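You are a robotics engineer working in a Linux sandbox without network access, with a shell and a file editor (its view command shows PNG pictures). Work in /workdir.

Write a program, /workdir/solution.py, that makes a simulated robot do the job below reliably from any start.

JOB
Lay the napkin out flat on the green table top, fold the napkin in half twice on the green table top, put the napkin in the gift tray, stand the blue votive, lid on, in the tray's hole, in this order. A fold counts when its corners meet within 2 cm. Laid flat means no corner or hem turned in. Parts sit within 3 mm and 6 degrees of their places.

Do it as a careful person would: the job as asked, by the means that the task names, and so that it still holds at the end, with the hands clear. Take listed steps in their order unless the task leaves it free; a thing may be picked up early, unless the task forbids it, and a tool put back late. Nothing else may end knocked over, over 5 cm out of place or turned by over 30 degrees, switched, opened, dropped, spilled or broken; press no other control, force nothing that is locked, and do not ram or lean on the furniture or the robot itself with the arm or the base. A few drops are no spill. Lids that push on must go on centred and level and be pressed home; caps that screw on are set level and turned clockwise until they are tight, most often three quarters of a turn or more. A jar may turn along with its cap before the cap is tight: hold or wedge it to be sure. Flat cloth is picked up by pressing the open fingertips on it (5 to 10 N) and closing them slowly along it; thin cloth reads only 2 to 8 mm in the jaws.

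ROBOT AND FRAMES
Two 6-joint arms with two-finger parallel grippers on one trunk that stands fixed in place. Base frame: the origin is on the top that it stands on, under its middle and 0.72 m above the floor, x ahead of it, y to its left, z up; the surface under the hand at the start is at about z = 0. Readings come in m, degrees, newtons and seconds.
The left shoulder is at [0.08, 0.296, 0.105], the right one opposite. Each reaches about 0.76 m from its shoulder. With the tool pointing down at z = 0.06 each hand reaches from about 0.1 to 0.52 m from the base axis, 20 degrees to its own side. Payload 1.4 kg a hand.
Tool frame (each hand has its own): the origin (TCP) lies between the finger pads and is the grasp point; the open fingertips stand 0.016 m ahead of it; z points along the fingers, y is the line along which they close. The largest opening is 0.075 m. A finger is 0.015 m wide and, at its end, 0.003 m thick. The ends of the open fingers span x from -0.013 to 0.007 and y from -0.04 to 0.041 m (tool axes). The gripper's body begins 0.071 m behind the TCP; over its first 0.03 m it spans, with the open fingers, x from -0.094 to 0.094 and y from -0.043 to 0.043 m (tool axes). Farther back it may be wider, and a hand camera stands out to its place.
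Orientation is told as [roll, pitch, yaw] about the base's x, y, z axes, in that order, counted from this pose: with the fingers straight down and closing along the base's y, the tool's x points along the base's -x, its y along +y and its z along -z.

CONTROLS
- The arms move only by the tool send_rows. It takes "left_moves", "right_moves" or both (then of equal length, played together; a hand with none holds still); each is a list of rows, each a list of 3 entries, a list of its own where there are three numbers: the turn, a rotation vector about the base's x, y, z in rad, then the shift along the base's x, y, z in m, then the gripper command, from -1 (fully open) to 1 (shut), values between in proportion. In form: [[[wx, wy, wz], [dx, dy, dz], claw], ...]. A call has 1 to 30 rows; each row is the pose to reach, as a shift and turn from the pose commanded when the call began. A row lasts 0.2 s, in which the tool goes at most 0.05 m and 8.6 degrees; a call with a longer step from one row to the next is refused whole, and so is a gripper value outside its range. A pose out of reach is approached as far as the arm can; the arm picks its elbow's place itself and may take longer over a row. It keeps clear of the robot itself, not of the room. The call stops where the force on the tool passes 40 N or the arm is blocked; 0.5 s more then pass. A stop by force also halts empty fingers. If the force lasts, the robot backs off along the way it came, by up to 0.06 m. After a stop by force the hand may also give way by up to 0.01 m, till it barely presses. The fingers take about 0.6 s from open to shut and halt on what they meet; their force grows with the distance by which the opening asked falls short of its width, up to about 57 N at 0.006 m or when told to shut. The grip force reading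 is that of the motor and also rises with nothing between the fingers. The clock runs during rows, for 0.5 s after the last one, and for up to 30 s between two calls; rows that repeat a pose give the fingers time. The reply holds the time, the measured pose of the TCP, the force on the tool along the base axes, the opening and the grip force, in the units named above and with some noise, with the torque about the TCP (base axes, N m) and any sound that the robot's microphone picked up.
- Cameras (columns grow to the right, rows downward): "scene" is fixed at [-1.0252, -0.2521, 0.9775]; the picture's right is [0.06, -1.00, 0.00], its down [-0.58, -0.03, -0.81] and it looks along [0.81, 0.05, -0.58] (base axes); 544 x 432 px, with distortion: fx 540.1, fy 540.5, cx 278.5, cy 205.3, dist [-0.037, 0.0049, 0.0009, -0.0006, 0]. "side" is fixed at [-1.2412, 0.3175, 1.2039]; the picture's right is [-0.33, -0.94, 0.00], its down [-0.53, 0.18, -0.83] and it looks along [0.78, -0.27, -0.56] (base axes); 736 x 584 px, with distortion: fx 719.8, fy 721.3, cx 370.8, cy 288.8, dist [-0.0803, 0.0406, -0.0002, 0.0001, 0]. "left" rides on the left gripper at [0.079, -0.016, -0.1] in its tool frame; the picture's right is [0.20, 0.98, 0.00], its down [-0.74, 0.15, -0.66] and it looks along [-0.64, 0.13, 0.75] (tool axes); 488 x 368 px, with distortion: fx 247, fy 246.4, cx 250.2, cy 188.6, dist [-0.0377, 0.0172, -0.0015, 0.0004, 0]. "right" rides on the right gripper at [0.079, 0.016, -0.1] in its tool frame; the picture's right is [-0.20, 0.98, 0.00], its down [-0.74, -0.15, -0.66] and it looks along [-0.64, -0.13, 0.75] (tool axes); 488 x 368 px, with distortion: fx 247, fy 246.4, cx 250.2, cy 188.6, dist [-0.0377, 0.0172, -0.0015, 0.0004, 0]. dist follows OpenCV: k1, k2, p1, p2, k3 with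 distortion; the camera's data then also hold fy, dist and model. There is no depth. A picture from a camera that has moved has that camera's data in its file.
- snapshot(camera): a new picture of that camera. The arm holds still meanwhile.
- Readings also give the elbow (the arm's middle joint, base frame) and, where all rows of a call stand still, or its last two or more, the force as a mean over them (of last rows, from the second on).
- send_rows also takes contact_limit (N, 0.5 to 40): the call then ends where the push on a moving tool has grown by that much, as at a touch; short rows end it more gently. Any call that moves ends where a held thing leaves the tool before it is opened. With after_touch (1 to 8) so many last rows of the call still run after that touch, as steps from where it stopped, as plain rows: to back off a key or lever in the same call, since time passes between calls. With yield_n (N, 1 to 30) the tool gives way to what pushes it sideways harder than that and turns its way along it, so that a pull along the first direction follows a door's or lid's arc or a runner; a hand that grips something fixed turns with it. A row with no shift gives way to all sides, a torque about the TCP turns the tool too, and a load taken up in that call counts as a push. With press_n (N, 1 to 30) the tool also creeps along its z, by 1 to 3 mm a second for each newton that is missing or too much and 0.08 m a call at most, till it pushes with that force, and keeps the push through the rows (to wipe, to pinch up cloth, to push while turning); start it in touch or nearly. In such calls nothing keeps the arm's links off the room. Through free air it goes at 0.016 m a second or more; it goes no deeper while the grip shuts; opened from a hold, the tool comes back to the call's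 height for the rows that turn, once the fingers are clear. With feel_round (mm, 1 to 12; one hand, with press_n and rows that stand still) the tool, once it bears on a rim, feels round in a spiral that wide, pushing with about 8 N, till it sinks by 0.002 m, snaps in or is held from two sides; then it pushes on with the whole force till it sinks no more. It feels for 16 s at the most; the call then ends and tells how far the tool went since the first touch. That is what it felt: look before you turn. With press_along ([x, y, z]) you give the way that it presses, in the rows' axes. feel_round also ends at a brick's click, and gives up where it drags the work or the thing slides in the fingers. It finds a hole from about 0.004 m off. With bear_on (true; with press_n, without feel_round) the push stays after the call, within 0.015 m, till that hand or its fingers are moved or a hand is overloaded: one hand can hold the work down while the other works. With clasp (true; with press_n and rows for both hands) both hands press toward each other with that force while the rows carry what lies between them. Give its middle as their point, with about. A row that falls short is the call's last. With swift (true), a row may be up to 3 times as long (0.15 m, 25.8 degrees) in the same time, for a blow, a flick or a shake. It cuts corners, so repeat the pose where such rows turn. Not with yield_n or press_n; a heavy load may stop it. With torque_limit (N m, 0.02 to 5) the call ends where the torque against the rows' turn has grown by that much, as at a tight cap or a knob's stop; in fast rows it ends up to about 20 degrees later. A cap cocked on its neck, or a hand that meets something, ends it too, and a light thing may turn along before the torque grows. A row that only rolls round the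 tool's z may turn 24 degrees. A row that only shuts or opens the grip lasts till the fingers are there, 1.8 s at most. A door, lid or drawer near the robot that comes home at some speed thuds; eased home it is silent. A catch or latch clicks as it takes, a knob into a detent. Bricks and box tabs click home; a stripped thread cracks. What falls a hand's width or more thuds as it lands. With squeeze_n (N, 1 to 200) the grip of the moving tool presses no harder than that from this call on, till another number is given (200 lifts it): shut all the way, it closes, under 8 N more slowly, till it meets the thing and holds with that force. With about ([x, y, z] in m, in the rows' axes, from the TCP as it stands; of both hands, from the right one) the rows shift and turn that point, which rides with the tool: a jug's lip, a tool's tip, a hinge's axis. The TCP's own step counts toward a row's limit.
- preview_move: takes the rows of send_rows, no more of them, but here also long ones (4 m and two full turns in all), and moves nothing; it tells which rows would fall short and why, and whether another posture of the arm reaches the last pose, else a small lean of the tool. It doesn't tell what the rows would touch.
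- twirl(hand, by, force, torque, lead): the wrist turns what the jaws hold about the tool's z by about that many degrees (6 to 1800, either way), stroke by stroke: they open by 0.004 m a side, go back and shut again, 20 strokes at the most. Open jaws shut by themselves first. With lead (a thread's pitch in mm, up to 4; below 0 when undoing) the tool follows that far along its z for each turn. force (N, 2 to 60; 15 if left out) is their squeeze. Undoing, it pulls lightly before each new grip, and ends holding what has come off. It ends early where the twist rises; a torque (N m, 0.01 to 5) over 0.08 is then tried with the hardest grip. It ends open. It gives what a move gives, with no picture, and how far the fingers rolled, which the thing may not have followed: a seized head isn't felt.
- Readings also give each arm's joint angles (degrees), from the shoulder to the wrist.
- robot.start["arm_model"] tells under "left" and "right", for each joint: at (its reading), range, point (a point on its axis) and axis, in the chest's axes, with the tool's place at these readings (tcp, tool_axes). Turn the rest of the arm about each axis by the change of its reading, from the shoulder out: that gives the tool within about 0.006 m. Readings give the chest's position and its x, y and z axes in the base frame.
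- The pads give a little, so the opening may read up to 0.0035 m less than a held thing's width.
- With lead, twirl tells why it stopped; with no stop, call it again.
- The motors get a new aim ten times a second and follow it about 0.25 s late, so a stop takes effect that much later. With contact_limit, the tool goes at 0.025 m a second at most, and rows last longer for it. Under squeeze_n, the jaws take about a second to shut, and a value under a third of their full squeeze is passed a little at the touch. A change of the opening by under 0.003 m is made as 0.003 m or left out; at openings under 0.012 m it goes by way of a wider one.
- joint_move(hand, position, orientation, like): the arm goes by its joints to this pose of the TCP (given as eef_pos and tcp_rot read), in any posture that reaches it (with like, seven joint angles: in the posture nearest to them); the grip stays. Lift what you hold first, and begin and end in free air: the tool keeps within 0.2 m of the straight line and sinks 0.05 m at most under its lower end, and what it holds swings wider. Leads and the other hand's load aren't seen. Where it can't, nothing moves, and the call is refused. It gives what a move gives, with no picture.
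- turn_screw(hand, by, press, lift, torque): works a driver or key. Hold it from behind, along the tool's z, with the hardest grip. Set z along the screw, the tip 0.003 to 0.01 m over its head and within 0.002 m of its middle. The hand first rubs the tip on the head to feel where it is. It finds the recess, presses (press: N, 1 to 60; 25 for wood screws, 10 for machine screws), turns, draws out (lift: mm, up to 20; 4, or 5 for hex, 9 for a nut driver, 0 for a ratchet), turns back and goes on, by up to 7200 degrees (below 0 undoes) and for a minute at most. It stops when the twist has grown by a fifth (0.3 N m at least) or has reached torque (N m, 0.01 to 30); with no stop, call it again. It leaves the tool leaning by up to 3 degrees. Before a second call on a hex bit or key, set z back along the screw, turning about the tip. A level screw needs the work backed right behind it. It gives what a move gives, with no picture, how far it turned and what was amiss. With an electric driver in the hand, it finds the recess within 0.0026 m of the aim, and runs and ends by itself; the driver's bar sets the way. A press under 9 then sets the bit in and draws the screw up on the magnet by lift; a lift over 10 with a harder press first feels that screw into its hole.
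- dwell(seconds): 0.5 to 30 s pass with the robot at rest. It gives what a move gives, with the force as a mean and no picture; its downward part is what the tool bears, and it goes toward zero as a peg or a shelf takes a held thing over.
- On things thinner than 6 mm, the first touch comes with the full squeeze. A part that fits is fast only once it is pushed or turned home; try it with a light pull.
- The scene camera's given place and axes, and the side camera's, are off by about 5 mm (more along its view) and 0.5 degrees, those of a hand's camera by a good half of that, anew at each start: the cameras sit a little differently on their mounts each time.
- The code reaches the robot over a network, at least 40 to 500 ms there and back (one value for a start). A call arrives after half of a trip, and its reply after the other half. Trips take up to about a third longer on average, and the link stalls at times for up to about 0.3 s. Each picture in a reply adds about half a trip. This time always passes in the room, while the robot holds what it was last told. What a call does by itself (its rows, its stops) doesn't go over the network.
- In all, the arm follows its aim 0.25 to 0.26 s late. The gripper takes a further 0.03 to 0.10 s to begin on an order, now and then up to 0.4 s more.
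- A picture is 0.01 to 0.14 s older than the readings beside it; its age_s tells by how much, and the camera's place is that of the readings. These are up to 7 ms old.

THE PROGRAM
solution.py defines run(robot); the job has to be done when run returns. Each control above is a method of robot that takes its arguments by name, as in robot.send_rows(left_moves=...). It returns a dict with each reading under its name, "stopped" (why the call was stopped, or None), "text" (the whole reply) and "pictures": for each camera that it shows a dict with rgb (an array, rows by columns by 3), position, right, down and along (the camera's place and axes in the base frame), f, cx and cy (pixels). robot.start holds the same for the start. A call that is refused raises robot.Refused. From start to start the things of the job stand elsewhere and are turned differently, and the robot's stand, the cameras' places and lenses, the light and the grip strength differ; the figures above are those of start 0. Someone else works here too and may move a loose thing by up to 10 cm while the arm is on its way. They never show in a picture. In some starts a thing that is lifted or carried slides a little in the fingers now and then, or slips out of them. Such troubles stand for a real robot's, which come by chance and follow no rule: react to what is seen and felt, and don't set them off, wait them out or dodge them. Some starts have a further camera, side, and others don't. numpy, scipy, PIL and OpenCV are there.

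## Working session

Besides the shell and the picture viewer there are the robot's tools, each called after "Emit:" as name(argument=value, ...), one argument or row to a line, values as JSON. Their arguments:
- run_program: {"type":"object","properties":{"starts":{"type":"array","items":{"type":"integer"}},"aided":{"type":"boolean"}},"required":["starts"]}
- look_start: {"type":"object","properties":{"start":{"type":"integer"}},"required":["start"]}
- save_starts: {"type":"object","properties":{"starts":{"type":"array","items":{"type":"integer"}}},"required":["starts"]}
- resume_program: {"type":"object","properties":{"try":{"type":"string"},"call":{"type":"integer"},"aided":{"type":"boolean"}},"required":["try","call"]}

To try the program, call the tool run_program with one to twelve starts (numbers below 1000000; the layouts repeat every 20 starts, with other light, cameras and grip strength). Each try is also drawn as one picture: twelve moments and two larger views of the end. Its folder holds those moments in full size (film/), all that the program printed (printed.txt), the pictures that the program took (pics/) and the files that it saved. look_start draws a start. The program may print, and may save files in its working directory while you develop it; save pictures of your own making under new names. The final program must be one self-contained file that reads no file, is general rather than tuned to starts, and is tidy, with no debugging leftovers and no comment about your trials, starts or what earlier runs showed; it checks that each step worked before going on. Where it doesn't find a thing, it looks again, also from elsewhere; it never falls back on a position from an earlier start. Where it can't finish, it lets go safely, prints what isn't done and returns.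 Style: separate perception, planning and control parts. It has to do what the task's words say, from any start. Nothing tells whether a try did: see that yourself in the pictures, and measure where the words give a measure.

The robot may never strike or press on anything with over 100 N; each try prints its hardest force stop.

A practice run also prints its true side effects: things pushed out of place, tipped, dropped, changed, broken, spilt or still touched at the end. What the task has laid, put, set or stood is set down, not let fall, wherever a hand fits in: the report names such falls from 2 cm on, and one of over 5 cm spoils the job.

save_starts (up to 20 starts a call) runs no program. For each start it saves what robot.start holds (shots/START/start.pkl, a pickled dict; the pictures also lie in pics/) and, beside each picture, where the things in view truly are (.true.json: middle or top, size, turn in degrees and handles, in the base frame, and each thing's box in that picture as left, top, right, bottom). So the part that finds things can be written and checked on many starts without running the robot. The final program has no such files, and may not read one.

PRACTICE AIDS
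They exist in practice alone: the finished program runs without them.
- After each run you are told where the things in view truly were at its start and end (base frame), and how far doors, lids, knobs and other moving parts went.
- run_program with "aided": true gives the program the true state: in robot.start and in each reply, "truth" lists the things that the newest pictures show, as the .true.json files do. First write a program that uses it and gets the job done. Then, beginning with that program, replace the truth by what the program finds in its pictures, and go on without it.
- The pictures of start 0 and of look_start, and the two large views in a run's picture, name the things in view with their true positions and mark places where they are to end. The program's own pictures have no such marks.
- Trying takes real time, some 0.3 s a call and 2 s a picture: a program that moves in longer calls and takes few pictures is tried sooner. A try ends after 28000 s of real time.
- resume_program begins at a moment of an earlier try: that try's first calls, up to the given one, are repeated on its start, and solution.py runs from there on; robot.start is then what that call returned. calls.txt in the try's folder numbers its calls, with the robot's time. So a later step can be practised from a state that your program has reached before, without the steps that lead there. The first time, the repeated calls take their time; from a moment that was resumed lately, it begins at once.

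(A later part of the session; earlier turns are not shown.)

```bash
cd /workdir && cat src/d_camera.py src/e_viewplan.py src/f_colour.py src/g_calib.py src/h_eyes.py
```

```text
class View:
    """A picture with its camera's place, axes (rows: right, down, along) and lens."""

    def __init__(self, picture):
        self.rgb = picture["rgb"]
        self.place = np.array(picture["position"], float)
        u, _, vt = np.linalg.svd(np.array([picture["right"], picture["down"], picture["along"]], float))
        self.axes = u @ vt
        self.lens = np.array([[picture["f"], 0, picture["cx"]],
                              [0, picture.get("fy", picture["f"]), picture["cy"]], [0, 0, 1.0]])
        self.dist = np.array(picture.get("dist", np.zeros(5)), float)
        self.size = np.array(self.rgb.shape[1::-1])
        self.free = np.ones(self.rgb.shape[:2], bool)    # pixels that no part of the robot covers

    def pixels(self, local):
        """Pixels of points given in the camera's axes; far outside the picture for those out of view."""
        depth = np.maximum(local[..., 2], 1e-4)
        x, y = local[..., 0] / depth, local[..., 1] / depth
        r2 = np.minimum(x * x + y * y, 2.5)
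        k1, k2, p1, p2, k3 = self.dist
        grow = 1 + r2 * (k1 + r2 * (k2 + r2 * k3))
        xc, yc = np.clip(x, -2, 2), np.clip(y, -2, 2)
        u = x * grow + 2 * p1 * xc * yc + p2 * (r2 + 2 * xc * xc)
        v = y * grow + p1 * (r2 + 2 * yc * yc) + 2 * p2 * xc * yc
        return np.clip(np.stack([u, v], -1) * self.lens[[0, 1], [0, 1]] + self.lens[:2, 2], -4000, 4000)

    def project(self, points):
        return self.pixels((np.asarray(points, float) - self.place) @ self.axes.T)

    def rays(self, pixels):
        flat = cv2.undistortPoints(np.asarray(pixels, float).reshape(-1, 1, 2), self.lens, self.dist)[:, 0]
        return np.c_[flat, np.ones(len(flat))] @ self.axes

    def on_level(self, pixels, z=0.0):
        rays = self.rays(pixels)
        return self.place + rays * ((z - self.place[2]) / np.minimum(rays[:, 2], -1e-3))[:, None]

    def shows(self, pixels, border=2):
        inside = np.all((pixels >= border) & (pixels <= self.size - 1 - border), axis=-1)
        index = np.clip(np.rint(pixels).astype(int), 0, self.size - 1)
        return inside & self.free[index[..., 1], index[..., 0]]

    def cover_balls(self, centres, radii):
        covered = np.zeros(self.free.shape, np.uint8)
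        ring = np.array([heading(a) for a in np.linspace(0, 2 * np.pi, 12, endpoint=False)])
        for centre, radius in zip(centres, radii):
            local = self.axes @ (centre - self.place)
            if local[2] > 0.03:
                across = unit(np.cross(local, [0.0, 1.0, 0.0]))
                outline = local + 1.1 * radius * ring @ np.array([across, unit(np.cross(local, across))])
                cv2.fillConvexPoly(covered, cv2.convexHull(self.pixels(outline).astype(np.int32)), 1)
        self.free &= covered == 0


class HandCamera:
    """Where a hand's camera sits on the tool, and what the gripper hides from it."""

    def __init__(self, view, tool_position, tool_axes_read):
        self.model = view
        self.place = tool_axes_read.T @ (view.place - tool_position)
        self.axes = view.axes @ tool_axes_read
        self.error = np.zeros(6)       # shift and turn of the mount, from calibration

    def mount(self, error=None):
        error = self.error if error is None else error
        return self.place + error[:3], self.axes @ turn(error[3:]).T

    def tool_pixels(self, points, error=None):
        place, axes = self.mount(error)
        return self.model.pixels((np.asarray(points, float) - place) @ axes.T)

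    def free_pixels(self, opening, margin=7):
        covered = np.zeros(self.model.free.shape, np.uint8)
        parts = [np.array([[x, y, z] for x in (0.008, -0.09) for y in (-0.052, 0.052) for z in (-0.066, -0.09)])]
        for side in (-1, 1):
            finger = np.array([[0.005, 0.0, 0.018], [0.005, 0.002, 0.018], [-0.010, 0.0, 0.016],
                               [0.005, 0.028, -0.052], [0.005, 0.0, -0.066], [0.005, 0.028, -0.066],
                               [-0.05, 0.0, -0.06], [-0.05, 0.03, -0.06]])
            parts.append((finger + [0, opening / 2, 0]) * [1, side, 1])
        for part in parts:
            cv2.fillConvexPoly(covered, cv2.convexHull(self.tool_pixels(part).astype(np.int32)), 1)
        return cv2.dilate(covered, np.ones((2 * margin + 1, 2 * margin + 1), np.uint8)) == 0
def disc_points(centre, radius, z=0.0):
    ring = [np.asarray(centre[:2]) + r * heading(a) for r, n in ((radius, 12), (radius / 2, 6))
            for a in np.linspace(0, 2 * np.pi, n, endpoint=False)]
    return np.array([at_height(p, z) for p in ring + [centre]])


def best_lookout(arm, camera, targets, q_now, neighbour, lowest=0.10, sharp=900.0):
    """Joint angles from which the hand's camera sees most of `targets`, large and from above.
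    `neighbour` holds the other arm's balls, which may also block the sight;
    `sharp` is the resolution in pixels a metre beyond which nothing is gained."""
    chain, view = arm.chain, camera.model
    free = camera.free_pixels(FULL_OPENING, margin=9).astype(np.uint8)
    free[[0, -1]], free[:, [0, -1]] = 0, 0
    room = cv2.distanceTransform(free, cv2.DIST_L2, 3) - cv2.distanceTransform(1 - free, cv2.DIST_L2, 3)
    mount_place, mount_axes = camera.mount()

    def worth(q):
        position, axes = chain.pose(q)
        position = position + arm.base
        place = position + axes @ mount_place
        sight = targets - place[:, None]
        pixels = view.pixels(sight @ axes @ mount_axes.T)
        index = np.clip(np.rint(pixels).astype(int), 0, view.size - 1)
        inside = room[index[..., 1], index[..., 0]] - np.abs(pixels - index).sum(-1)
        distance = np.linalg.norm(sight, axis=2)
        steep = np.clip(-sight[..., 2] / distance, 0, 1)
        quality = np.minimum(view.lens[0, 0] * steep / distance / sharp, 1.0) ** 0.6 * steep
        reach = np.einsum("nbk,ntk->nbt", neighbour - place[:, None], sight / distance[..., None])
        aside = np.sum((neighbour - place[:, None]) ** 2, -1)[..., None] - reach ** 2
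        blocked = np.any((aside < chain.ball_radius[:, None] ** 2) & (reach > 0) & (reach < distance[:, None]), axis=1)
        value = np.mean(quality * ~blocked * np.clip(inside / 14, 0, 1) + 0.001 * np.minimum(inside, 0).clip(-200), 1)
        low = np.minimum((position + axes @ TIP)[:, 2] - 0.04 * np.abs(axes[:, 2, 1]), place[:, 2] - 0.03)
        tight = np.maximum.reduce([0.015 - arm.clearance(q, neighbour), lowest - low,
                                   0.1 * (axes[:, 2, 2] + 0.45), np.zeros(len(q))])
        return value - 20 * tight - 0.02 * np.abs(q - q_now).max(1)

    random = np.random.default_rng(0)
    low, high = arm.limits()
    low, high = low + 0.03, high - 0.03
    middle = arm.guess(targets.mean(0)) + np.radians([0, -10, -15, 0, 0, 0])
    pool = np.clip(middle + random.normal(size=(2500, 6)) * np.radians([30, 25, 25, 20, 25, 70]), low, high)
    for spread in (14, 9, 6, 4, 2.5, 1.5):
        best = pool[np.argsort(-worth(pool))[:16]]
        scatter = random.normal(size=(480, 6)) * np.radians(spread) * [0.7, 0.7, 0.7, 1, 1, 2]
        pool = np.vstack([best, np.clip(np.repeat(best, 30, 0) + scatter, low, high)])
    return pool[np.argmax(worth(pool))]
class Colours:
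    """A picture's colours, told by how they differ from the table's, which takes out the camera's cast."""

    def __init__(self, view, tint=None):
        smooth = cv2.GaussianBlur(view.rgb.astype(np.float32), (0, 0), 0.9)
        log = np.log(smooth + 6.0)
        chroma = np.dstack([log[..., 0] - log[..., 1], log[..., 2] - log[..., 1]])
        self.light = smooth[..., 1]
        sample = chroma[view.free & (self.light > 45) & (smooth.max(2) < 245)][::7]
        self.tint = self._table_tint(sample, tint)
        self.red, self.blue = np.moveaxis(chroma - self.tint, 2, 0)
        self.off_table = np.hypot(self.red, 0.6 * self.blue)
        self.table = (cv2.GaussianBlur(self.off_table, (0, 0), 0.8) < 0.085) & (self.light > 25)

    @staticmethod
    def _table_tint(sample, expected):
        """The greenest of the frequent colours, near the expected one where that is given."""
        counts, a, b = np.histogram2d(*sample.T, bins=60, range=[[-0.7, 0.2]] * 2)
        cells = np.dstack(np.meshgrid(a[:-1], b[:-1], indexing="ij")) + 0.0075
        counts = ndimage.gaussian_filter(counts, 1.2)
        peaks = (counts == ndimage.maximum_filter(counts, 5)) & (counts > max(0.06 * counts.max(), 8))
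        if expected is not None:
            peaks &= np.linalg.norm(cells - expected, axis=2) < 0.11
            if not peaks.any():
                return expected
        tint = cells[peaks][np.argmin(cells[peaks] @ [1.0, 0.5])]
        for _ in range(3):
            tint = sample[np.linalg.norm(sample - tint, axis=1) < 0.05].mean(0)
        return tint.astype(np.float32)


def sample_at(image, pixels):
    return ndimage.map_coordinates(image, np.moveaxis(pixels, -1, 0)[::-1], order=1, mode="nearest")


def largest_part(mask):
    labels, count = ndimage.label(mask)
    return labels == 1 + np.argmax(np.bincount(labels.ravel(), minlength=2)[1:]) if count else mask


def half_way(profiles, steps):
    """Where each profile crosses the level half way between its two ends."""
    first, last = profiles[:, :3].mean(1, keepdims=True), profiles[:, -3:].mean(1, keepdims=True)
    share = np.clip(((profiles - first) / (last - first + 1e-9) - 0.5) * 2.5 + 0.5, 0, 1)
    return steps[-1] + (steps[1] - steps[0]) * (0.5 - share.sum(1))


def table_borders(view, colours):
    """Straight pieces of the table's outline, as pairs of rays in the camera's axes and a length
    in pixels. Seen from above, the table lies to the left of each."""
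    mask = cv2.morphologyEx(colours.table.astype(np.uint8), cv2.MORPH_OPEN, np.ones((5, 5), np.uint8))
    usable = ndimage.binary_erosion(view.free, iterations=5)
    steps, found = np.arange(-5, 5.1, 0.5), []
    for contour in cv2.findContours(mask, cv2.RETR_EXTERNAL, cv2.CHAIN_APPROX_NONE)[0]:
        if len(contour) < 120:
            continue
        pixels = contour[:, 0].astype(float)
        flat = (view.rays(pixels) @ view.axes.T)[:, :2] * view.lens[0, 0]
        vertices = cv2.approxPolyDP(flat.astype(np.float32), 3.0, True)[:, 0]
        index = np.sort([np.argmin(np.abs(flat - v).sum(1)) for v in vertices])
        for a, b in zip(index, np.r_[index[1:], index[0] + len(pixels)]):
            piece = pixels[np.arange(a + 4, b - 3) % len(pixels)]
            piece = piece[usable[piece[:, 1].astype(int), piece[:, 0].astype(int)]]
            if len(piece) < 35:
                continue
            along = unit(piece[-1] - piece[0])
            outward = np.array([-along[1], along[0]])
            profiles = sample_at(colours.off_table, piece[:, None] + steps[:, None] * outward)
            points = (view.rays(piece + half_way(profiles, steps)[:, None] * outward) @ view.axes.T)[:, :2]
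            line = cv2.fitLine(points.astype(np.float32) * view.lens[0, 0], cv2.DIST_L1, 0, 0.01, 0.01)[:, 0]
            direction, middle = line[:2] * np.sign(line[:2] @ along), line[2:] / view.lens[0, 0]
            aside = (points - middle) @ [-direction[1], direction[0]] * view.lens[0, 0]
            if np.median(np.abs(aside)) < 0.5:
                ends = middle + np.percentile((points - middle) @ direction, [12, 88])[:, None] * direction
                found.append((np.c_[ends, np.ones(2)], len(piece)))
    return found


def table_extent(view, colours):
    """Lowest and highest x and y of the table top, as far as the picture shows it."""
    xs, ys = np.arange(-0.4, 1.0, 0.005), np.arange(-1.5, 1.5, 0.005)
    pixels = view.project(np.dstack(np.meshgrid(xs, ys, [0.0], indexing="ij")))
    green = (sample_at(colours.table.astype(np.float32), pixels) > 0.5) & view.shows(pixels)
    extent = []
    for values, cover in ((xs, green.sum(1)), (ys, green.sum(0))):
        inside = cover > 0.2 * cover.max()
        inside &= largest_part(ndimage.binary_dilation(inside, iterations=30 if values is ys else 2))
        extent += [values[inside].min(), values[inside].max()]
    return np.array(extent)


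def fingertip_pixel(colours, expected, pointing):
    """The end of a finger that is seen against the table, near where it is expected."""
    along, across = np.meshgrid(np.arange(-22, 14, 0.5), np.arange(-16, 16.1, 0.5), indexing="ij")
    pixels = expected + along[..., None] * pointing + across[..., None] * [-pointing[1], pointing[0]]
    behind = sample_at(colours.table.astype(np.float32), pixels) > 0.5
    if behind[along > 8].mean() < 0.97 or behind[np.abs(across) > 14].mean() < 0.6:
        return None
    light = sample_at(colours.light, pixels)
    level = np.median(light[behind])
    finger_level = np.percentile(light[along < -14], 15)
    if finger_level > 0.75 * level:
        return None
    finger = largest_part(light < (level + finger_level) / 2)
    end = along[finger].max()
    return pixels[finger & (along > end - 2.5)].mean(0) if -12 < end < 10 else None
class Calibration:
    """Finds each arm's joint offsets, the shift of its base and its camera's mount from the table's
    edges and the fingertips in its pictures. The edges' places and each picture's play are found too."""

    ARM_SPREAD = np.r_[np.radians([0.4, 0.5, 0.5, 3.0, 3.0, 3.0]), [0.02] * 3, [0.003] * 3, np.radians([0.35] * 3)]
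    PLAY_SPREAD = np.radians([0.06, 0.06, 0.08, 0.2, 0.2, 0.2])
    HOME, HOME_SPREAD = np.array([0.3, 0.24, 0.115]), np.array([0.003, 0.003, 0.0015])   # where readings are truest
    SEEN_TIP = np.array([0.0055, 0.0015, 0.016])     # the finger's corner that its camera sees, jaws shut
    OUTWARD = np.array([[-1.0, 0, 0], [1.0, 0, 0], [0, -1.0, 0], [0, 1.0, 0]])
    KEPT = 14

    def __init__(self, arms, cameras, extent):
        self.arms, self.cameras = arms, cameras
        self.rough_extent, self.extent = extent.copy(), extent.copy()
        self.sightings = []
        self.tips = {h: {-1: [], 1: []} for h in HANDS}
        self.home = {h: a.reach(self.HOME * [1, np.sign(a.chain.foot[1]), 1], TOOL_DOWN[None])[0][0] for h, a in arms.items()}

    def unknowns(self, hand):
        return np.r_[self.arms[hand].offset, self.arms[hand].base, self.cameras[hand].error]

    def camera_pose(self, hand, q_read, x=None):
        """Place and axes of a hand's camera for the unknowns x; both arguments may be stacks."""
        camera, x = self.cameras[hand], self.unknowns(hand) if x is None else x
        position, axes = self.arms[hand].chain.pose(q_read + x[..., :6])
        place = position + x[..., 6:9] + (axes @ (camera.place + x[..., 9:12])[..., None])[..., 0]
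        return place, camera.axes @ np.swapaxes(axes @ turn(x[..., 12:15]), -1, -2)

    def joints_of(self, hand, q_read, view):
        """The joint readings at the moment of a picture, from the camera's place that comes with it."""
        def errors(q):
            place, axes = self.camera_pose(hand, q, np.zeros(15))
            return np.c_[(place - view.place) / 0.001, turn_vector(view.axes.T @ axes) / 0.0007, (q - q_read) / 0.003]
        error, slope = self._linearise(errors, q_read)
        return q_read - np.linalg.lstsq(slope, error, rcond=None)[0]

    def add_picture(self, hand, q_read, opening, view, colours):
        """Takes in a picture, and gives the view its camera's true place and axes."""
        for side in (-1, 1):
            corner = (self.SEEN_TIP + [0, opening / 2, 0]) * [1, side, 1]
            expected, root = self.cameras[hand].tool_pixels([corner, corner + [-0.003, 0.007 * side, -0.026]], np.zeros(6))
            pixel = fingertip_pixel(colours, expected, unit(expected - root)) if opening > 0.07 else None
            if pixel is not None:
                self.tips[hand][side].append(np.r_[corner, pixel])
        sighting = dict(hand=hand, q=q_read, borders=table_borders(view, colours), play=np.zeros(6))
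        if sighting["borders"]:
            own = [s for s in self.sightings if s["hand"] == hand]
            if len(own) >= self.KEPT:
                weakest = min(own, key=lambda s: s["weight"])
                self.sightings = [s for s in self.sightings if s is not weakest]
            self.sightings.append(sighting)
            self.fit()
        view.place, view.axes = self.camera_pose(hand, q_read + sighting["play"])

    def _match(self, sighting, gate):
        """The borders of a picture that lie along an edge of the table: rays, edge numbers, weights."""
        hand = sighting["hand"]
        place, axes = self.camera_pose(hand, sighting["q"] + sighting["play"])
        matched = []
        for rays, length in sighting["borders"]:
            sight = rays @ axes
            if np.any(sight[:, 2] > -0.25 * np.linalg.norm(sight, axis=1)):
                continue
            ends = place - sight * (place[2] / sight[:, 2:])
            outward = self.OUTWARD @ unit(np.cross(ends[1] - ends[0], UP))
            edge = int(np.argmax(outward))
            aside = abs(ends[:, edge // 2].mean() - self.extent[edge])
            if outward[edge] > 0.97 and aside < gate * (0.5 + 1.5 * np.linalg.norm(ends.mean(0) - place)):
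                matched += [(ray, edge, min(length / 100, 1.0) ** 0.5 / 0.6) for ray in rays]
        sighting["weight"] = sum(m[2] for m in matched)
        return [np.array(column) for column in zip(*matched)]

    def _edge_errors(self, hand, q, x, rays, edges):
        """Pixels by which the rays miss their edges; rows of x hold an arm's unknowns and the extent."""
        place, axes = self.camera_pose(hand, q, x)
        across = np.abs(self.OUTWARD[edges])
        to_edge = across * x[:, 15 + edges, None] - place[:, None]
        normal = np.cross(to_edge, np.cross(across, UP)) @ np.swapaxes(axes, 1, 2)
        return np.sum(normal * rays, -1) / np.linalg.norm(normal[..., :2], axis=-1) * self.cameras[hand].model.lens[0, 0]

    def _arm_errors(self, hand, x):
        """What is known of one arm alone, in standard deviations."""
        chain, home = self.arms[hand].chain, self.home[hand]
        errors = [x / self.ARM_SPREAD, (chain.pose(home + x[:, :6])[0] + x[:, 6:9] - chain.pose(home)[0]) / self.HOME_SPREAD]
        for seen in filter(None, self.tips[hand].values()):
            seen = np.median(seen, axis=0)
            errors.append(np.array([self.cameras[hand].tool_pixels(seen[:3], row[9:]) - seen[3:] for row in x]) / 0.8)
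        return np.hstack(errors)

    @staticmethod
    def _linearise(function, x):
        values = function(x + np.vstack([np.zeros(len(x)), 1e-5 * np.eye(len(x))]))
        return values[0], (values[1:] - values[0]).T / 1e-5

    def fit(self):
        size = 34 + 6 * len(self.sightings)
        own, edges = {h: np.arange(15) + 15 * i for i, h in enumerate(HANDS)}, np.arange(30, 34)
        for gate, softness in ((0.06, 12.0), (0.06, 6.0), (0.03, 3.0), (0.02, 1.5), (0.02, 1.5)):
            blocks = [(edges, (self.extent - self.rough_extent) / 0.02, np.eye(4) / 0.02)]
            for hand, columns in own.items():
                blocks.append((columns, *self._linearise(lambda x: self._arm_errors(hand, x), self.unknowns(hand))))
            for i, sighting in enumerate(self.sightings):
                hand, play = sighting["hand"], 34 + 6 * i + np.arange(6)
                spread = self.PLAY_SPREAD * np.hypot(1, np.linalg.norm(sighting["play"] / self.PLAY_SPREAD) / 2.5)
                blocks.append((play, sighting["play"] / spread, np.diag(1 / spread)))
                matched, q = self._match(sighting, gate), sighting["q"] + sighting["play"]
                if matched:
                    error, slope = self._linearise(lambda x: self._edge_errors(hand, q, x, *matched[:2]),
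                                                   np.r_[self.unknowns(hand), self.extent])
                    weight = matched[2] / np.hypot(1, error / softness)
                    blocks.append((np.r_[own[hand], edges, play], error * weight, np.c_[slope, slope[:, :6]] * weight[:, None]))
            normal, gradient = np.zeros((size, size)), np.zeros(size)
            for columns, error, slope in blocks:
                normal[np.ix_(columns, columns)] += slope.T @ slope
                gradient[columns] += slope.T @ error
            step = -np.linalg.solve(normal, gradient)
            for hand, columns in own.items():
                arm, camera = self.arms[hand], self.cameras[hand]
                arm.offset, arm.base, camera.error = np.split(self.unknowns(hand) + step[columns], [6, 9])
            self.extent += step[edges]
            for sighting, change in zip(self.sightings, step[34:].reshape(-1, 6)):
                sighting["play"] += change
class Eyes:
    """Takes pictures and hands them on with true camera poses, colours and the robot masked out."""

    def __init__(self, motion, start):
        self.motion = motion
        self.tints = {}
        self.scene = self._prepare("scene", start["pictures"]["scene"])
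        extent = table_extent(self.scene, self.scene.colours)
        self.room = Room(extent[1] - 0.02, [arm.chain.foot for arm in motion.arms.values()])
        self.cameras = {}
        for hand, arm in motion.arms.items():
            arm.room = self.room
            self.cameras[hand] = HandCamera(View(start["pictures"][hand]), *arm.chain.pose(motion.read_joints(hand)))
        self.calibration = Calibration(motion.arms, self.cameras, extent)
        for hand in HANDS:
            self._prepare(hand, start["pictures"][hand])

    def _prepare(self, camera, picture):
        view, motion = View(picture), self.motion
        if camera in HANDS:
            opening = float(motion.reading(camera, "opening"))
            view.free = self.cameras[camera].free_pixels(opening)
        view.colours = Colours(view, self.tints.get(camera, self.tints.get("scene")))
        self.tints[camera] = view.colours.tint
        if camera in HANDS:
            q = self.calibration.joints_of(camera, motion.read_joints(camera), view)
            self.calibration.add_picture(camera, q, opening, view, view.colours)
            if len(self.calibration.sightings) > 2:
                self.room.table_back = self.calibration.extent[1]
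        for hand, arm in motion.arms.items():
            seen = arm.chain.ball_link < (3 if hand == camera else 6)
            view.cover_balls(arm.balls(motion.joints(hand))[seen], arm.chain.ball_radius[seen])
        return view

    def picture(self, camera):
        return self._prepare(camera, self.motion.robot.snapshot(camera=camera)["pictures"][camera])

    def look(self, hand, targets, **wishes):
        """Takes the hand to where it sees the targets well, and returns that view."""
        motion = self.motion
        q = best_lookout(motion.arms[hand], self.cameras[hand], targets, motion.joints(hand),
                         motion.balls(OTHER[hand]), **wishes)
        motion.travel(hand, q, FULL_OPENING)
        return self.picture(hand)

    def open_table(self, points, eye):
        """Which points lie on the table, and are not hidden from `eye` by the mast or the arms' feet."""
        x, y = points[..., 0], points[..., 1]
        x0, x1, y0, y1 = self.calibration.extent
        free = (x > x0 + 0.005) & (x < x1 - 0.005) & (y > y0 + 0.005) & (y < y1 - 0.005)
        for arm in self.motion.arms.values():
            free &= (np.abs(x - arm.chain.foot[0]) > 0.039) | (np.abs(y - arm.chain.foot[1]) > 0.104)
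        for z in (0.0, 0.02, 0.04):
            shadow = eye[:2] * z / (z - eye[2])
            free &= np.hypot(x - shadow[0], y - shadow[1]) > (Room.MAST_FOOT_RADIUS + 0.003) * eye[2] / (eye[2] - z)
        return free
```

```bash
cd /workdir && cat src/i_cloth.py src/j_grip.py lib/dev.py lib/exp.py lib/fake.py lib/cview.py lib/draw.py; cat /tmp/w/t.py
```

```text
SIDE = 0.30                              # the napkin
STRIPE_PERIOD, STRIPE_WIDTH = 0.0375, 0.0094


class TopView:
    """A picture laid onto a level plane, one cell a millimetre; x runs along the columns."""

    CELL = 0.001

    def __init__(self, view, centre, reach, z=0.001):
        self.view, self.z = view, z
        self.origin = np.asarray(centre[:2], float) - reach
        steps = np.arange(0, 2 * reach, self.CELL)
        self.points = np.dstack(np.meshgrid(steps + self.origin[0], steps + self.origin[1], [z]))
        self.pixels = view.project(self.points).astype(np.float32)
        self.seen = view.shows(self.pixels)
        self.red, self.blue, self.light = (self.layer(x) for x in (view.colours.red, view.colours.blue, view.colours.light))

    def layer(self, image):
        return cv2.remap(image, self.pixels, None, cv2.INTER_LINEAR)

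    def at(self, layer, xy):
        return sample_at(layer.astype(np.float32, copy=False), (np.asarray(xy) - self.origin) / self.CELL)

    def outline(self, mask):
        """The mask's outer contours, anticlockwise, with points a millimetre apart."""
        loops = []
        for contour in cv2.findContours(mask.astype(np.uint8), cv2.RETR_EXTERNAL, cv2.CHAIN_APPROX_NONE)[0]:
            if len(contour) > 40:
                points = ndimage.gaussian_filter1d(contour[::-1, 0] * self.CELL + self.origin, 1.2, axis=0, mode="wrap")
                arc = np.r_[0, np.cumsum(np.linalg.norm(np.diff(points, axis=0), axis=1))]
                even = np.arange(0, arc[-1], self.CELL)
                loops.append(np.c_[np.interp(even, arc, points[:, 0]), np.interp(even, arc, points[:, 1])])
        return loops


class Corner:
    """A pointed place of the cloth's outline. `sides` are the directions of its two edges, the
    cloth lying to the left of the first; `score` tells how much it looks like a corner of the napkin."""

    def __init__(self, point, sides, score, hem, hemmed_side, eye):
        self.point, self.sides, self.score = point, sides, score
        self.hem, self.hemmed_side = hem, hemmed_side     # white hem or not; the side that the stripes run along
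        self.eye = eye
        self.height = 0.0

    @property
    def inward(self):
        return unit(self.sides.sum(0))


class ClothView(TopView):
    """The napkin in one picture."""

    def __init__(self, view, centre, reach, open_table, z=0.001):
        super().__init__(view, centre, reach, z)
        self.seen &= open_table(self.points, view.place)
        orange = (self.red > 0.5) & (self.blue > -0.45 * self.red) & self.seen
        orange = cv2.morphologyEx(orange.astype(np.uint8), cv2.MORPH_OPEN, np.ones((3, 3), np.uint8))
        near = cv2.distanceTransform(1 - orange, cv2.DIST_L2, 3) < 0.016 / self.CELL
        self.cloth = ndimage.binary_opening((self.red > 0.135) & near & self.seen, iterations=2)
        self.table = self.seen & (self.red < 0.135)
        self.area = self.cloth.sum() * self.CELL ** 2

    def edge_line(self, points):
        """A point and the direction of the line through a piece of outline, and how far the piece strays from it."""
        along = unit(points[-1] - points[0])
        outward, steps = np.array([along[1], -along[0]]), np.arange(-0.005, 0.0041, 0.0005)
        points = points + half_way(self.at(self.red, points[:, None] + steps[:, None] * outward), steps)[:, None] * outward
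        middle = points.mean(0)
        direction = np.linalg.svd(points - middle, full_matrices=False)[2][0]
        direction *= np.sign(direction @ along)
        return middle, direction, float(np.std((points - middle) @ [-direction[1], direction[0]]))

    def corners(self):
        found = []
        for loop in self.outline(self.cloth):
            ahead, behind = np.roll(loop, -11, 0) - loop, np.roll(loop, 11, 0) - loop
            angle = (np.arctan2(behind[:, 1], behind[:, 0]) - np.arctan2(ahead[:, 1], ahead[:, 0])) % (2 * np.pi)
            for i in np.nonzero((angle == ndimage.minimum_filter1d(angle, 21, mode="wrap")) & (angle < np.radians(135)))[0]:
                around = np.roll(loop, 30 - i, 0)[:61]
                outside = loop[i] + 0.006 * np.array([heading(a) for a in np.linspace(0, 6.28, 12)])
                if len(around) == 61 and self.at(self.seen, outside).min() > 0.5:
                    found.append(self._judge(around))
        return sorted(found, key=lambda c: -c.score)

    def _judge(self, around):
        """The corner at the middle of 61 points of outline."""
        (a, first, stray_a), (b, second, stray_b) = self.edge_line(around[35:50]), self.edge_line(around[11:26])
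        sides, apex = np.array([first, -second]), around[30]
        angle = (bearing(sides[1]) - bearing(sides[0])) % (2 * np.pi)
        point = apex
        if np.radians(50) < angle < np.radians(140):
            point = a + first * np.linalg.solve(np.c_[first, second], b - a)[0]
        blunt = max((apex - point) @ unit(sides.sum(0)), 0.0)
        if blunt > 0.004:
            point = apex
        steps = np.arange(0.003, 0.046, 0.0015)
        u, v = np.meshgrid(steps, steps, indexing="ij")
        patch = point + u[..., None] * sides[0] + v[..., None] * sides[1]
        red = self.at(self.red, patch)
        whiteness = np.clip((np.percentile(red, 75) * 0.93 - red) / 0.36, 0, 1)
        weight = np.exp(-(u * u + v * v) / (2 * 0.02 ** 2)) * self.at(self.seen, patch)
        missing = np.average(red < 0.135, weights=weight + 1e-9)
        fits = []
        for hemmed_side, depth in enumerate((v, u)):
            for hem in (True, False):
                phase = wrap((depth if hem else -depth) - STRIPE_WIDTH / 2, STRIPE_PERIOD)
                phase = np.where(hem | (depth > STRIPE_WIDTH), phase, 1.0)
                white = np.clip((STRIPE_WIDTH / 2 - np.abs(phase)) / 0.004 + 0.5, 0, 1)
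                fits.append((np.average(np.abs(white - whiteness), weights=weight + 1e-9), hem, hemmed_side))
        misfit, hem, hemmed_side = min(fits)
        faults = np.array([(angle - np.pi / 2) / np.radians(14), blunt / 0.002, max(stray_a, stray_b) / 0.0009,
                           misfit / 0.2, missing / 0.2])
        corner = Corner(point, sides, float(1 / (1 + 0.25 * faults @ faults) ** 2), hem, hemmed_side, self.view.place)
        corner.faults = faults
        return corner


class ClothMap:
    """The napkin as several pictures show it together."""

    def __init__(self, centre, reach, open_table):
        self.centre, self.reach, self.open_table = centre, reach, open_table
        self.views = []

    def add(self, view):
        latest = ClothView(view, self.centre, self.reach, self.open_table)
        self.views.append(latest)
        self.table = np.any([v.table for v in self.views], axis=0)
        self.cloth = np.any([v.cloth for v in self.views], axis=0) & ~self.table
        if self.cloth.any():
            self.cloth &= largest_part(ndimage.binary_dilation(self.cloth, iterations=25))
        self.points = latest.points[self.cloth]
        self.area = self.cloth.sum() * latest.CELL ** 2

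    def unseen_rim(self):
        """Points next to the cloth that no picture has shown yet."""
        grid = self.views[0]
        rim = ndimage.binary_dilation(self.cloth, iterations=10) & ~np.any([v.seen for v in self.views], axis=0)
        points = grid.points[rim]
        return points[self.open_table(points, np.array([0.2, 0.0, 1.0]))]

    def corners(self):
        """All pictures' corners, best first, each only once."""
        kept = []
        for corner in sorted((c for v in self.views for c in v.corners()), key=lambda c: -c.score):
            if all(np.linalg.norm(corner.point - k.point) > 0.014 for k in kept):
                kept.append(corner)
        return kept
class Grips:
    """The postures in which a hand can pinch at a point with both fingertips on the table."""

    LEANS = np.radians([0, 8, -8, 16, -16, 24, -24, 31, -31, 38, -38, 45, -45, 52, -52])

    def __init__(self, arm, point, yaws, yaw_costs, neighbour=None):
        yaws, leans = (x.ravel() for x in np.meshgrid(yaws, self.LEANS))
        costs = np.tile(yaw_costs, len(self.LEANS)) + (leans / np.radians(35)) ** 2
        axes = turn(yaws[:, None] * UP) @ TOOL_DOWN @ turn(leans[:, None] * [0.0, 1.0, 0.0])
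        q, reached = arm.reach(at_height(point, 0.004), axes)
        clearance = arm.clearance(q, neighbour)
        costs += 0.3 * (q[:, 5] / np.radians(100)) ** 4 + np.maximum(0.01 - clearance, 0) * 20
        order = [i for i in np.argsort(costs) if reached[i] and clearance[i] > 0]
        self.q, self.axes, self.yaws, self.costs = q[order], axes[order], yaws[order], costs[order]

    def __len__(self):
        return len(self.q)


def best_grip_pair(arms, grips):
    """Indices of the cheapest two grips, one for each hand, that leave room between the arms; and their cost."""
    left, right = grips["left"], grips["right"]
    if not len(left) or not len(right):
        return None
    radii = arms["left"].chain.ball_radius
    a, b = arms["left"].balls(left.q[:90]), arms["right"].balls(right.q[:90])
    room = np.array([(np.linalg.norm(balls[:, None] - b[:, None], axis=-1) - radii[:, None] - radii).min((1, 2)) for balls in a])
    cost = np.where(room > Arm.NEIGHBOUR_MARGIN + 0.008, left.costs[:90, None] + right.costs[:90], np.inf)
    i, j = np.unravel_index(np.argmin(cost), cost.shape)
    return ({"left": i, "right": j}, cost[i, j]) if np.isfinite(cost[i, j]) else None
import pickle, glob, numpy as np, builtins, time, copy
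for f in sorted(glob.glob('/workdir/src/[a-y]_*.py')): exec(compile(open(f).read(),f,'exec'))
np.set_printoptions(precision=3,suppress=True,linewidth=170)
S0=pickle.load(open('/workdir/shots/0/start.pkl','rb'));MODEL=S0['arm_model']
R=np.radians
def log(*a,**k):
    with open('log.txt','a') as f: builtins.print(*a,file=f,**k)
def slim(r): return {k:v for k,v in r.items() if k not in('pictures','text','arm_model','truth')}
class DevEyes(Eyes):
    """saves every prepared view"""
    def __init__(s,m,start): s.shots=[];s.tag='start';s.truth=start.get('truth');super().__init__(m,start)
    def picture(s,c):
        r=s.motion.robot.snapshot(camera=c);s.truth=r.get('truth');return s._prepare(c,r['pictures'][c])
    def _prepare(s,c,p):
        v=super()._prepare(c,p)
        rec=dict(cam=c,tag=s.tag,pic=p,truth=s.truth,state=slim(s.motion.reply),place=v.place,axes=v.axes,free=np.packbits(v.free),tint=v.colours.tint)
        with open('shots.pkl','ab') as f: pickle.dump(rec,f)
        v.index=len(s.shots);s.shots.append(1);return v
    def nap(s):
        for t in s.truth or []:
            if t['name']=='napkin':return t
def load_shots(run):
    out=[]
    with open(f'/workdir/runs/{run}/shots.pkl','rb') as f:
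        while True:
            try: out.append(pickle.load(f))
            except EOFError: break
    return out[0] if isinstance(out[0],list) else out
def view_of(s):
    v=View(s['pic'])
    if 'place' in s:
        v.place,v.axes=s['place'],s['axes'];v.free=np.unpackbits(s['free'])[:v.free.size].reshape(v.free.shape)>0
    v.colours=Colours(v,s.get('tint'));return v
def truth_of(s,name='napkin'):
    for t in s['truth'] or []:
        if t['name']==name:return t
def say(m,h,tag=''):
    L=m.reply;log(tag,h,L['clock'],'aim',m.aim(h)[0],'tip',m.tip(h)[0],'F',L[h+'_force'],'open',L[h+'_opening'],L[h+'_gripper_force'],(L['stopped'] or '')[:70])
from dev import *
L,Rr='left','right';SG={L:1,Rr:-1}
YAWS=np.radians(np.arange(0,360,15))
class X:
    def __init__(s,robot):
        st=robot.start
        s.m=m=Motion(robot,MODEL)
        if 'arm_model' not in st:
            K=pickle.load(open(RESUME[0],'rb'))
            for h in HANDS:
                o=m.reply[h+'_opening'];m.opening[h]=0 if o<.012 else o
            s.e=e=DevEyes.__new__(DevEyes);e.motion=m;e.shots=[];e.tag='';e.truth=st.get('truth');e.tints,e.room,e.calibration=K
            e.cameras=e.calibration.cameras;m.arms.update(e.calibration.arms);e.calibration.arms=m.arms
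        else: s.e=DevEyes(m,st)
        s.rel={}
    def save(s): pickle.dump((s.e.tints,s.e.room,s.e.calibration),open('calib.pkl','wb'))
    def park(s,h):
        m=s.m;p=np.array([.2,SG[h]*.42,.16]);a=m.arms[h]
        if np.linalg.norm(m.aim(h)[0]-p)>.01:
            r=m.travel(h,a.reach(p,tool_axes(a.facing(p),.2*heading(a.facing(p)))[None])[0][0],FULL_OPENING)
            if r: log('park',r)
    def survey(s,first,targets,tag=''):
        e=s.e;e.tag=tag;M=ClothMap([.2,0],.36,e.open_table);h=first
        for k in range(3):
            s.park(OTHER[h]);M.add(e.look(h,targets));rim=M.unseen_rim()
            if len(rim)<60 and M.area>.005 and(k or tag!='first'):break
            pts=M.points[::max(1,len(M.points)//12)]
            targets=np.vstack([pts,rim[::max(1,len(rim)//24)]]) if len(rim)>=60 else pts
            if tag=='first':h=OTHER[h]
        s.save();cs=M.corners();T=e.nap()
        for c in cs:
            c.true=None
            if T:
                P=np.array(T['own_corners']);G=c.eye+(P-c.eye)*((c.eye[2]-.001)/(c.eye[2]-P[:,2:]));d=np.linalg.norm(G[:,:2]-c.point,axis=1)
                if d.min()<.009:c.true=int(d.argmin())
        log('SURVEY',tag,s.m.reply['clock'],'views',[v.view.index for v in M.views],'area %.2f'%(M.area/.09),T and (T['lies_open'],T['own_corners']),'\n    ',[(round(c.score,2),c.true,'W' if c.hem else 'O',c.hemmed_side) for c in cs if c.score>.2 or c.true is not None])
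        return M,cs
    def grips(s,h,c,end=None,end_inward=None,depth=.015,nb=None):
        a=s.m.arms[h];th=bearing(c.inward);yaws=YAWS+th
        cost=.6*np.sin(wrap(yaws+np.pi/2-th,np.pi))**2
        if end is not None:
            cost=cost+(np.maximum(np.abs(wrap(yaws-th+end_inward-a.facing(end)))-R(70),0)/R(60))**2
        return Grips(a,c.point+depth*c.inward,yaws,cost,nb)
    def pinch(s,h,c,q,opening=.022,depth=.015,force=6):
        m=s.m;a=m.arms[h];p,ax=a.tip(q)
        qh,miss=a.follow(at_height(p,.09),ax,q,m.balls(OTHER[h]))
        r=m.travel(h,qh,FULL_OPENING)
        if r: log('travel',r,miss);return False
        s.e.tag='close';cv=ClothView(s.e.picture(h),c.point,.07,s.e.open_table)
        near=[k for k in cv.corners() if np.linalg.norm(k.point-c.point)<.025]
        if near:
            k=min(near,key=lambda k:np.linalg.norm(k.point-c.point)-.02*k.score);log('  close',h,'shift',(1000*(k.point-c.point)).round(1),'score %.2f->%.2f'%(c.score,k.score));c=k
        else: log('  close',h,'not seen')
        p=c.point+depth*c.inward;s.rel[h]=yaw_of(ax)-bearing(c.inward)
        lift=.005*abs(ax[2,0])
        r=m.go({h:[Move(at_height(p,.05),ax,opening),Move(at_height(p,.007+lift))]},speed=.12)
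        if r: log('  down',r)
        m.go({h:Move(at_height(p,-.008))},speed=.025,contact_limit=4);z=m.tip(h)[0][2]
        m.go({h:[Move(),Move(opening=opening/2),Move(opening=0)]},least_rows=3,rest=1,press_n=force,press_along=[0,0,-1])
        log('  pinch',h,m.reply['clock'],'at',p,'lean %.0f'%np.degrees(np.arcsin(ax[2,0])),'rel %.0f'%np.degrees(wrap(s.rel[h]+np.pi/2)),'touch %.4f'%z,'tip',m.tip(h)[0],'open',m.reply[h+'_opening'],m.reply[h+'_gripper_force'])
        return True
    def yaw(s,h,xy,inward):
        f=s.m.arms[h].facing(xy);return f+np.clip(wrap(inward+s.rel[h]-f),-R(105),R(105))
    def release(s,hs,opening=.03):
        m=s.m;m.go({h:Move(opening=opening) for h in hs},least_rows=3)
        m.go({h:Move(m.aim(h)[0]+[0,0,.05]) for h in hs},speed=.1)
    def streak(s,h):
        m=s.m;sg=SG[h];x=.22;p=m.aim(h)[0];th=-sg*np.pi/2
        top=[x,-sg*.17,.46];end=[x,sg*.23,.004];ax=lambda p:tool_axes(s.yaw(h,p,th))
        r=m.go({h:[Move(at_height(p,.12)),Move(top,ax(top))]},speed=.22,rest=1);log('  top',r,m.reply[h+'_opening'],s.e.motion.reply.get('truth') and [t['own_corners'] for t in m.reply['truth'] if t['name']=='napkin'])
        r=m.go({h:[Move([x,-sg*.13,.38]),Move([x,sg*.19,.04],ax(end)),Move(end)]},speed=.22)
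        if r:log('  streak',r)
        s.release([h])
    def spread(s,far,sep=.255):
        m=s.m;P={h:m.aim(h)[0] for h in HANDS};mid=(P[L]+P[Rr])/2;d=(P[L]-P[Rr])[:2];ang=wrap(bearing(d)-np.pi/2);w=np.linalg.norm(d)
        x0,x1=(.09,.39) if far else (.37,.085)
        th={h:(SG[h]*-R(135) if far else SG[h]*-R(45)) for h in HANDS};goals={h:[] for h in HANDS}
        def add(c,z,a,w,turned=True):
            for h in HANDS:
                p=at_height(np.asarray(c[:2])+SG[h]*w/2*heading(np.pi/2+a),z);goals[h].append(Move(p,tool_axes(s.yaw(h,p,th[h]+a)) if turned else None))
        add(mid,.05,ang,w,False)
        for k in(1/3,2/3,1):add(mid[:2]+(np.array([x0,0])-mid[:2])*k,.05+.28*min(1,1.3*k),ang*(1-k),w+(sep-w)*min(1,2*k))
        r=m.go(goals,speed=.2,rest=2);log('  hang',r,m.plan({h:Move() for h in HANDS})[1],[m.reply[h+'_opening'] for h in HANDS],[m.reply[h+'_force'] for h in HANDS])
        s.e.tag='hang';s.e.picture('scene');log('   ',s.e.nap() and s.e.nap()['own_corners'])
        goals={h:[] for h in HANDS}
        for k,z in((.12,.27),(.5,.16),(.85,.04),(1,.008)):add([x0+(x1-x0)*k,0],z,0,sep)
        r=m.go(goals,speed=.2);log('  laid',r,[m.tip(h)[0] for h in HANDS])
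        s.release(HANDS)
    def pair(s,a,b):
        best=None
        for cl,cr in((a,b),(b,a)):
            shared=cl.hemmed_side if cl.hem==cr.hem else 1-cl.hemmed_side;far=shared==1
            if cl.point[1]-cr.point[1]<-.3*np.linalg.norm(cl.point-cr.point):continue
            G={h:s.grips(h,c,[.39 if far else .085,SG[h]*.13],SG[h]*-R(135 if far else 45)) for h,c in((L,cl),(Rr,cr))}
            r=best_grip_pair(s.m.arms,G)
            if r and(best is None or r[1]<best[0]):best=(r[1],far,{L:cl,Rr:cr},{h:G[h].q[r[0][h]] for h in HANDS})
        return best
RESUME=[None]
"""kinematic stand-in for the robot: checks rows and returns saved pictures"""
from dev import *
class Fake:
    class Refused(Exception):pass
    def __init__(s,n=0):
        s.start=pickle.load(open(f'/workdir/shots/{n}/start.pkl','rb'));s.m=Motion(s,MODEL);s.r=slim(s.start);s.q={h:s.m.read_joints(h) for h in HANDS};s.worst=1
        s.cams={h:HandCamera(View(s.start['pictures'][h]),*s.m.arms[h].chain.pose(s.q[h])) for h in HANDS}
        for a in s.m.arms.values():a.room=Room(3,[])if 0 else Room(3,[np.array([5,5.])])
    def send_rows(s,left_moves=None,right_moves=None,**o):
        for h,rows in(('left',left_moves),('right',right_moves)):
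            if not rows:continue
            a=s.m.arms[h];p0,r0=a.chain.pose(s.q[h]);pp,pr=p0,r0;assert len(rows)<=30
            for w,d,c in rows:
                p,r=p0+d,turn(w)@r0;assert np.linalg.norm(p-pp)<.05 and np.linalg.norm(turn_vector(r@pr.T))<R(8.6);pp,pr=p,r
                for _ in range(8):
                    pos,ax,pts,sp,_b=a.chain.state(s.q[h]);J=np.vstack([np.cross(sp,pos-pts).T,sp.T]);s.q[h]=s.q[h]+np.linalg.lstsq(J,np.r_[p-pos,turn_vector(r@ax.T)],rcond=1e-3)[0]
                if 'contact_limit' in o and a.tip(s.q[h])[0][2]<.003:break
            s.r[h+'_eef_pos']=list(a.chain.pose(s.q[h])[0]);s.r[h+'_joint angles']=list(np.insert(np.degrees(s.q[h]),2,0));s.r[h+'_opening']=max((1-c)/2*.075,.0015)
        s.r['clock']=round(s.r['clock']+.2*len(left_moves or right_moves)+.7,1);s.r['stopped']='touch' if 'contact_limit' in o else None
        return dict(s.r)
    def snapshot(s,camera):
        p=dict(s.start['pictures'][camera])
        if camera in HANDS:
            pos,ax=s.m.arms[camera].chain.pose(s.q[camera]);c=s.cams[camera];p['position']=pos+ax@c.place;p['right'],p['down'],p['along']=c.axes@ax.T
            v=View(p);u=np.dstack(np.meshgrid(np.arange(488.),np.arange(368.)));P=v.on_level(u.reshape(-1,2)).reshape(368,488,3)
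            img=np.zeros((368,488,3),np.uint8)+np.uint8([150,140,135]);img[(P[...,0]>-.052)&(P[...,0]<.446)&(P[...,1]>-1.005)&(P[...,1]<.366)]=[140,158,138]
            cen,ang=s.napkin;Q=(P[...,:2]-cen)@np.array([heading(ang),heading(ang+np.pi/2)]).T+.15;ins=np.all((Q>0)&(Q<.3),-1)
            img[ins]=[200,105,80];img[ins&(Q[...,0]%.0375<.0094)]=[225,205,190];p['rgb']=cv2.GaussianBlur(img,(0,0),.8)
        return dict(pictures={camera:p})
    napkin=(np.array([.22,0]),.05)
from dev import *
from draw import sheet
class FakeEyes(Eyes):
    def __init__(s,dy=0):
        class Rb: start=S0
        s.motion=Motion(Rb,MODEL);s.calibration=type('K',(),dict(extent=np.array([-.052,.446,-1.005+dy,.366+dy])))
FE=FakeEyes()
def draw_cloth(cv,corners=(),T=None,sc=1.0,box=None,txt=True):
    im=cv.layer(cv.view.rgb).copy();im[~cv.seen]//=2
    im=cv2.resize(im,None,fx=sc,fy=sc,interpolation=cv2.INTER_CUBIC)
    im=np.ascontiguousarray(im.transpose(1,0,2)[::-1,::-1]);N=im.shape[0]
    def px(p): q=(np.asarray(p[:2])-cv.origin)/cv.CELL*sc;return (int(N-1-q[1]),int(N-1-q[0]))
    for c in corners:
        col=(255,255,0) if c.score>.5 else (0,255,255) if c.score>.25 else (90,90,90)
        for k,s in enumerate(c.sides): cv2.line(im,px(c.point),px(c.point+s*.02),(0,0,0) if k==c.hemmed_side and c.score>.25 else col,1,cv2.LINE_AA)
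        if c.score>.1 and txt: cv2.putText(im,f"{c.score:.2f}{'W' if c.hem else 'O'}",tuple(np.add(px(c.point-c.inward*.016),[-20,4]).tolist()),0,.38,col,1,cv2.LINE_AA)
    if T:
        for k,p in enumerate(T['own_corners']):
            p=np.array(p);e=cv.view.place;g=e+(p-e)*(e[2]-cv.z)/(e[2]-p[2]);q=px(g);cv2.circle(im,q,2,(0,0,255),-1);cv2.putText(im,f'{k}'+(f'^{p[2]*1000:.0f}' if p[2]>.005 else ''),(q[0]+4,q[1]-3),0,.38,(0,0,255),1,cv2.LINE_AA)
    if box is not None:
        a,b=px([box[1],box[3]]),px([box[0],box[2]]);im=im[max(a[1],0):b[1],max(a[0],0):b[0]]
    return im
import numpy as np, cv2
from cam import Cam
def seg(a,b,n=30): return np.linspace(a,b,n)
def circ(c,r,n=40): t=np.linspace(0,2*np.pi,n); return np.c_[c[0]+r*np.cos(t),c[1]+r*np.sin(t),np.full(n,c[2])]
def rect(x0,x1,y0,y1,z): P=np.array([[x0,y0,z],[x1,y0,z],[x1,y1,z],[x0,y1,z],[x0,y0,z]]); return np.vstack([seg(P[i],P[i+1]) for i in range(4)])
def overlay(cam,curves,sc=1,col=(0,255,255),im=None):
    if im is None: im=cv2.resize(cam.rgb,None,fx=sc,fy=sc,interpolation=cv2.INTER_CUBIC)
    for P in curves:
        P=np.atleast_2d(P);q=(P-cam.C)@cam.R.T; ok=(q[:,2]>0.02)&(np.hypot(q[:,0],q[:,1])<1.6*q[:,2])
        uv=(cam.proj(P)+.5)*sc-.5
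        if len(P)==1 and ok[0]: cv2.circle(im,tuple((uv[0]*16).astype(int)),3*16,col,1,cv2.LINE_AA,4)
        for i in range(len(P)-1):
            if ok[i] and ok[i+1]: cv2.line(im,tuple((uv[i]*16).astype(int)),tuple((uv[i+1]*16).astype(int)),col,1,cv2.LINE_AA,4)
    return im
def sheet(ims,path,cols=3,labels=None):
    h=max(i.shape[0] for i in ims);w=max(i.shape[1] for i in ims);rows=-(-len(ims)//cols)
    W=np.zeros((rows*h,cols*w,3),np.uint8)
    for k,i in enumerate(ims):
        i=np.ascontiguousarray(i if i.ndim==3 else np.dstack([i]*3)).copy()
        cv2.putText(i,str(k if labels is None else labels[k]),(4,14),0,.5,(255,255,0),1,cv2.LINE_AA)
        W[k//cols*h:k//cols*h+i.shape[0],k%cols*w:k%cols*w+i.shape[1]]=i
    cv2.imwrite(path,W[:,:,::-1])
import sys; sys.path[:0]=['/workdir/lib','/workdir']
from fake import *; from exp import *
import os
if os.path.exists('log.txt'):os.remove('log.txt')
rb=Fake();x=X(rb);m=x.m;t=time.time()
M,cs=x.survey(L,disc_points([.22,0],.2),'first')
for i,j in((0,1),(0,2),(0,3),(1,2),(1,3),(2,3)):
    a,b=cs[i],cs[j]
    if np.linalg.norm(a.point-b.point)>.35:continue
    P=x.pair(a,b);log('pair',a.point,b.point,P and P[:2])
    if not P:continue
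    _,far,C,Q=P
    x.park(L);x.park(Rr)
    for k in HANDS:x.pinch(k,C[k],Q[k])
    x.spread(far)
for h in HANDS:
    x.park(OTHER[h]);c=cs[0];G=x.grips(h,c,[.22,SG[h]*.23],-SG[h]*np.pi/2)
    if len(G):x.pinch(h,c,G.q[0]);x.streak(h)
log(time.time()-t,m.reply['clock'])
```

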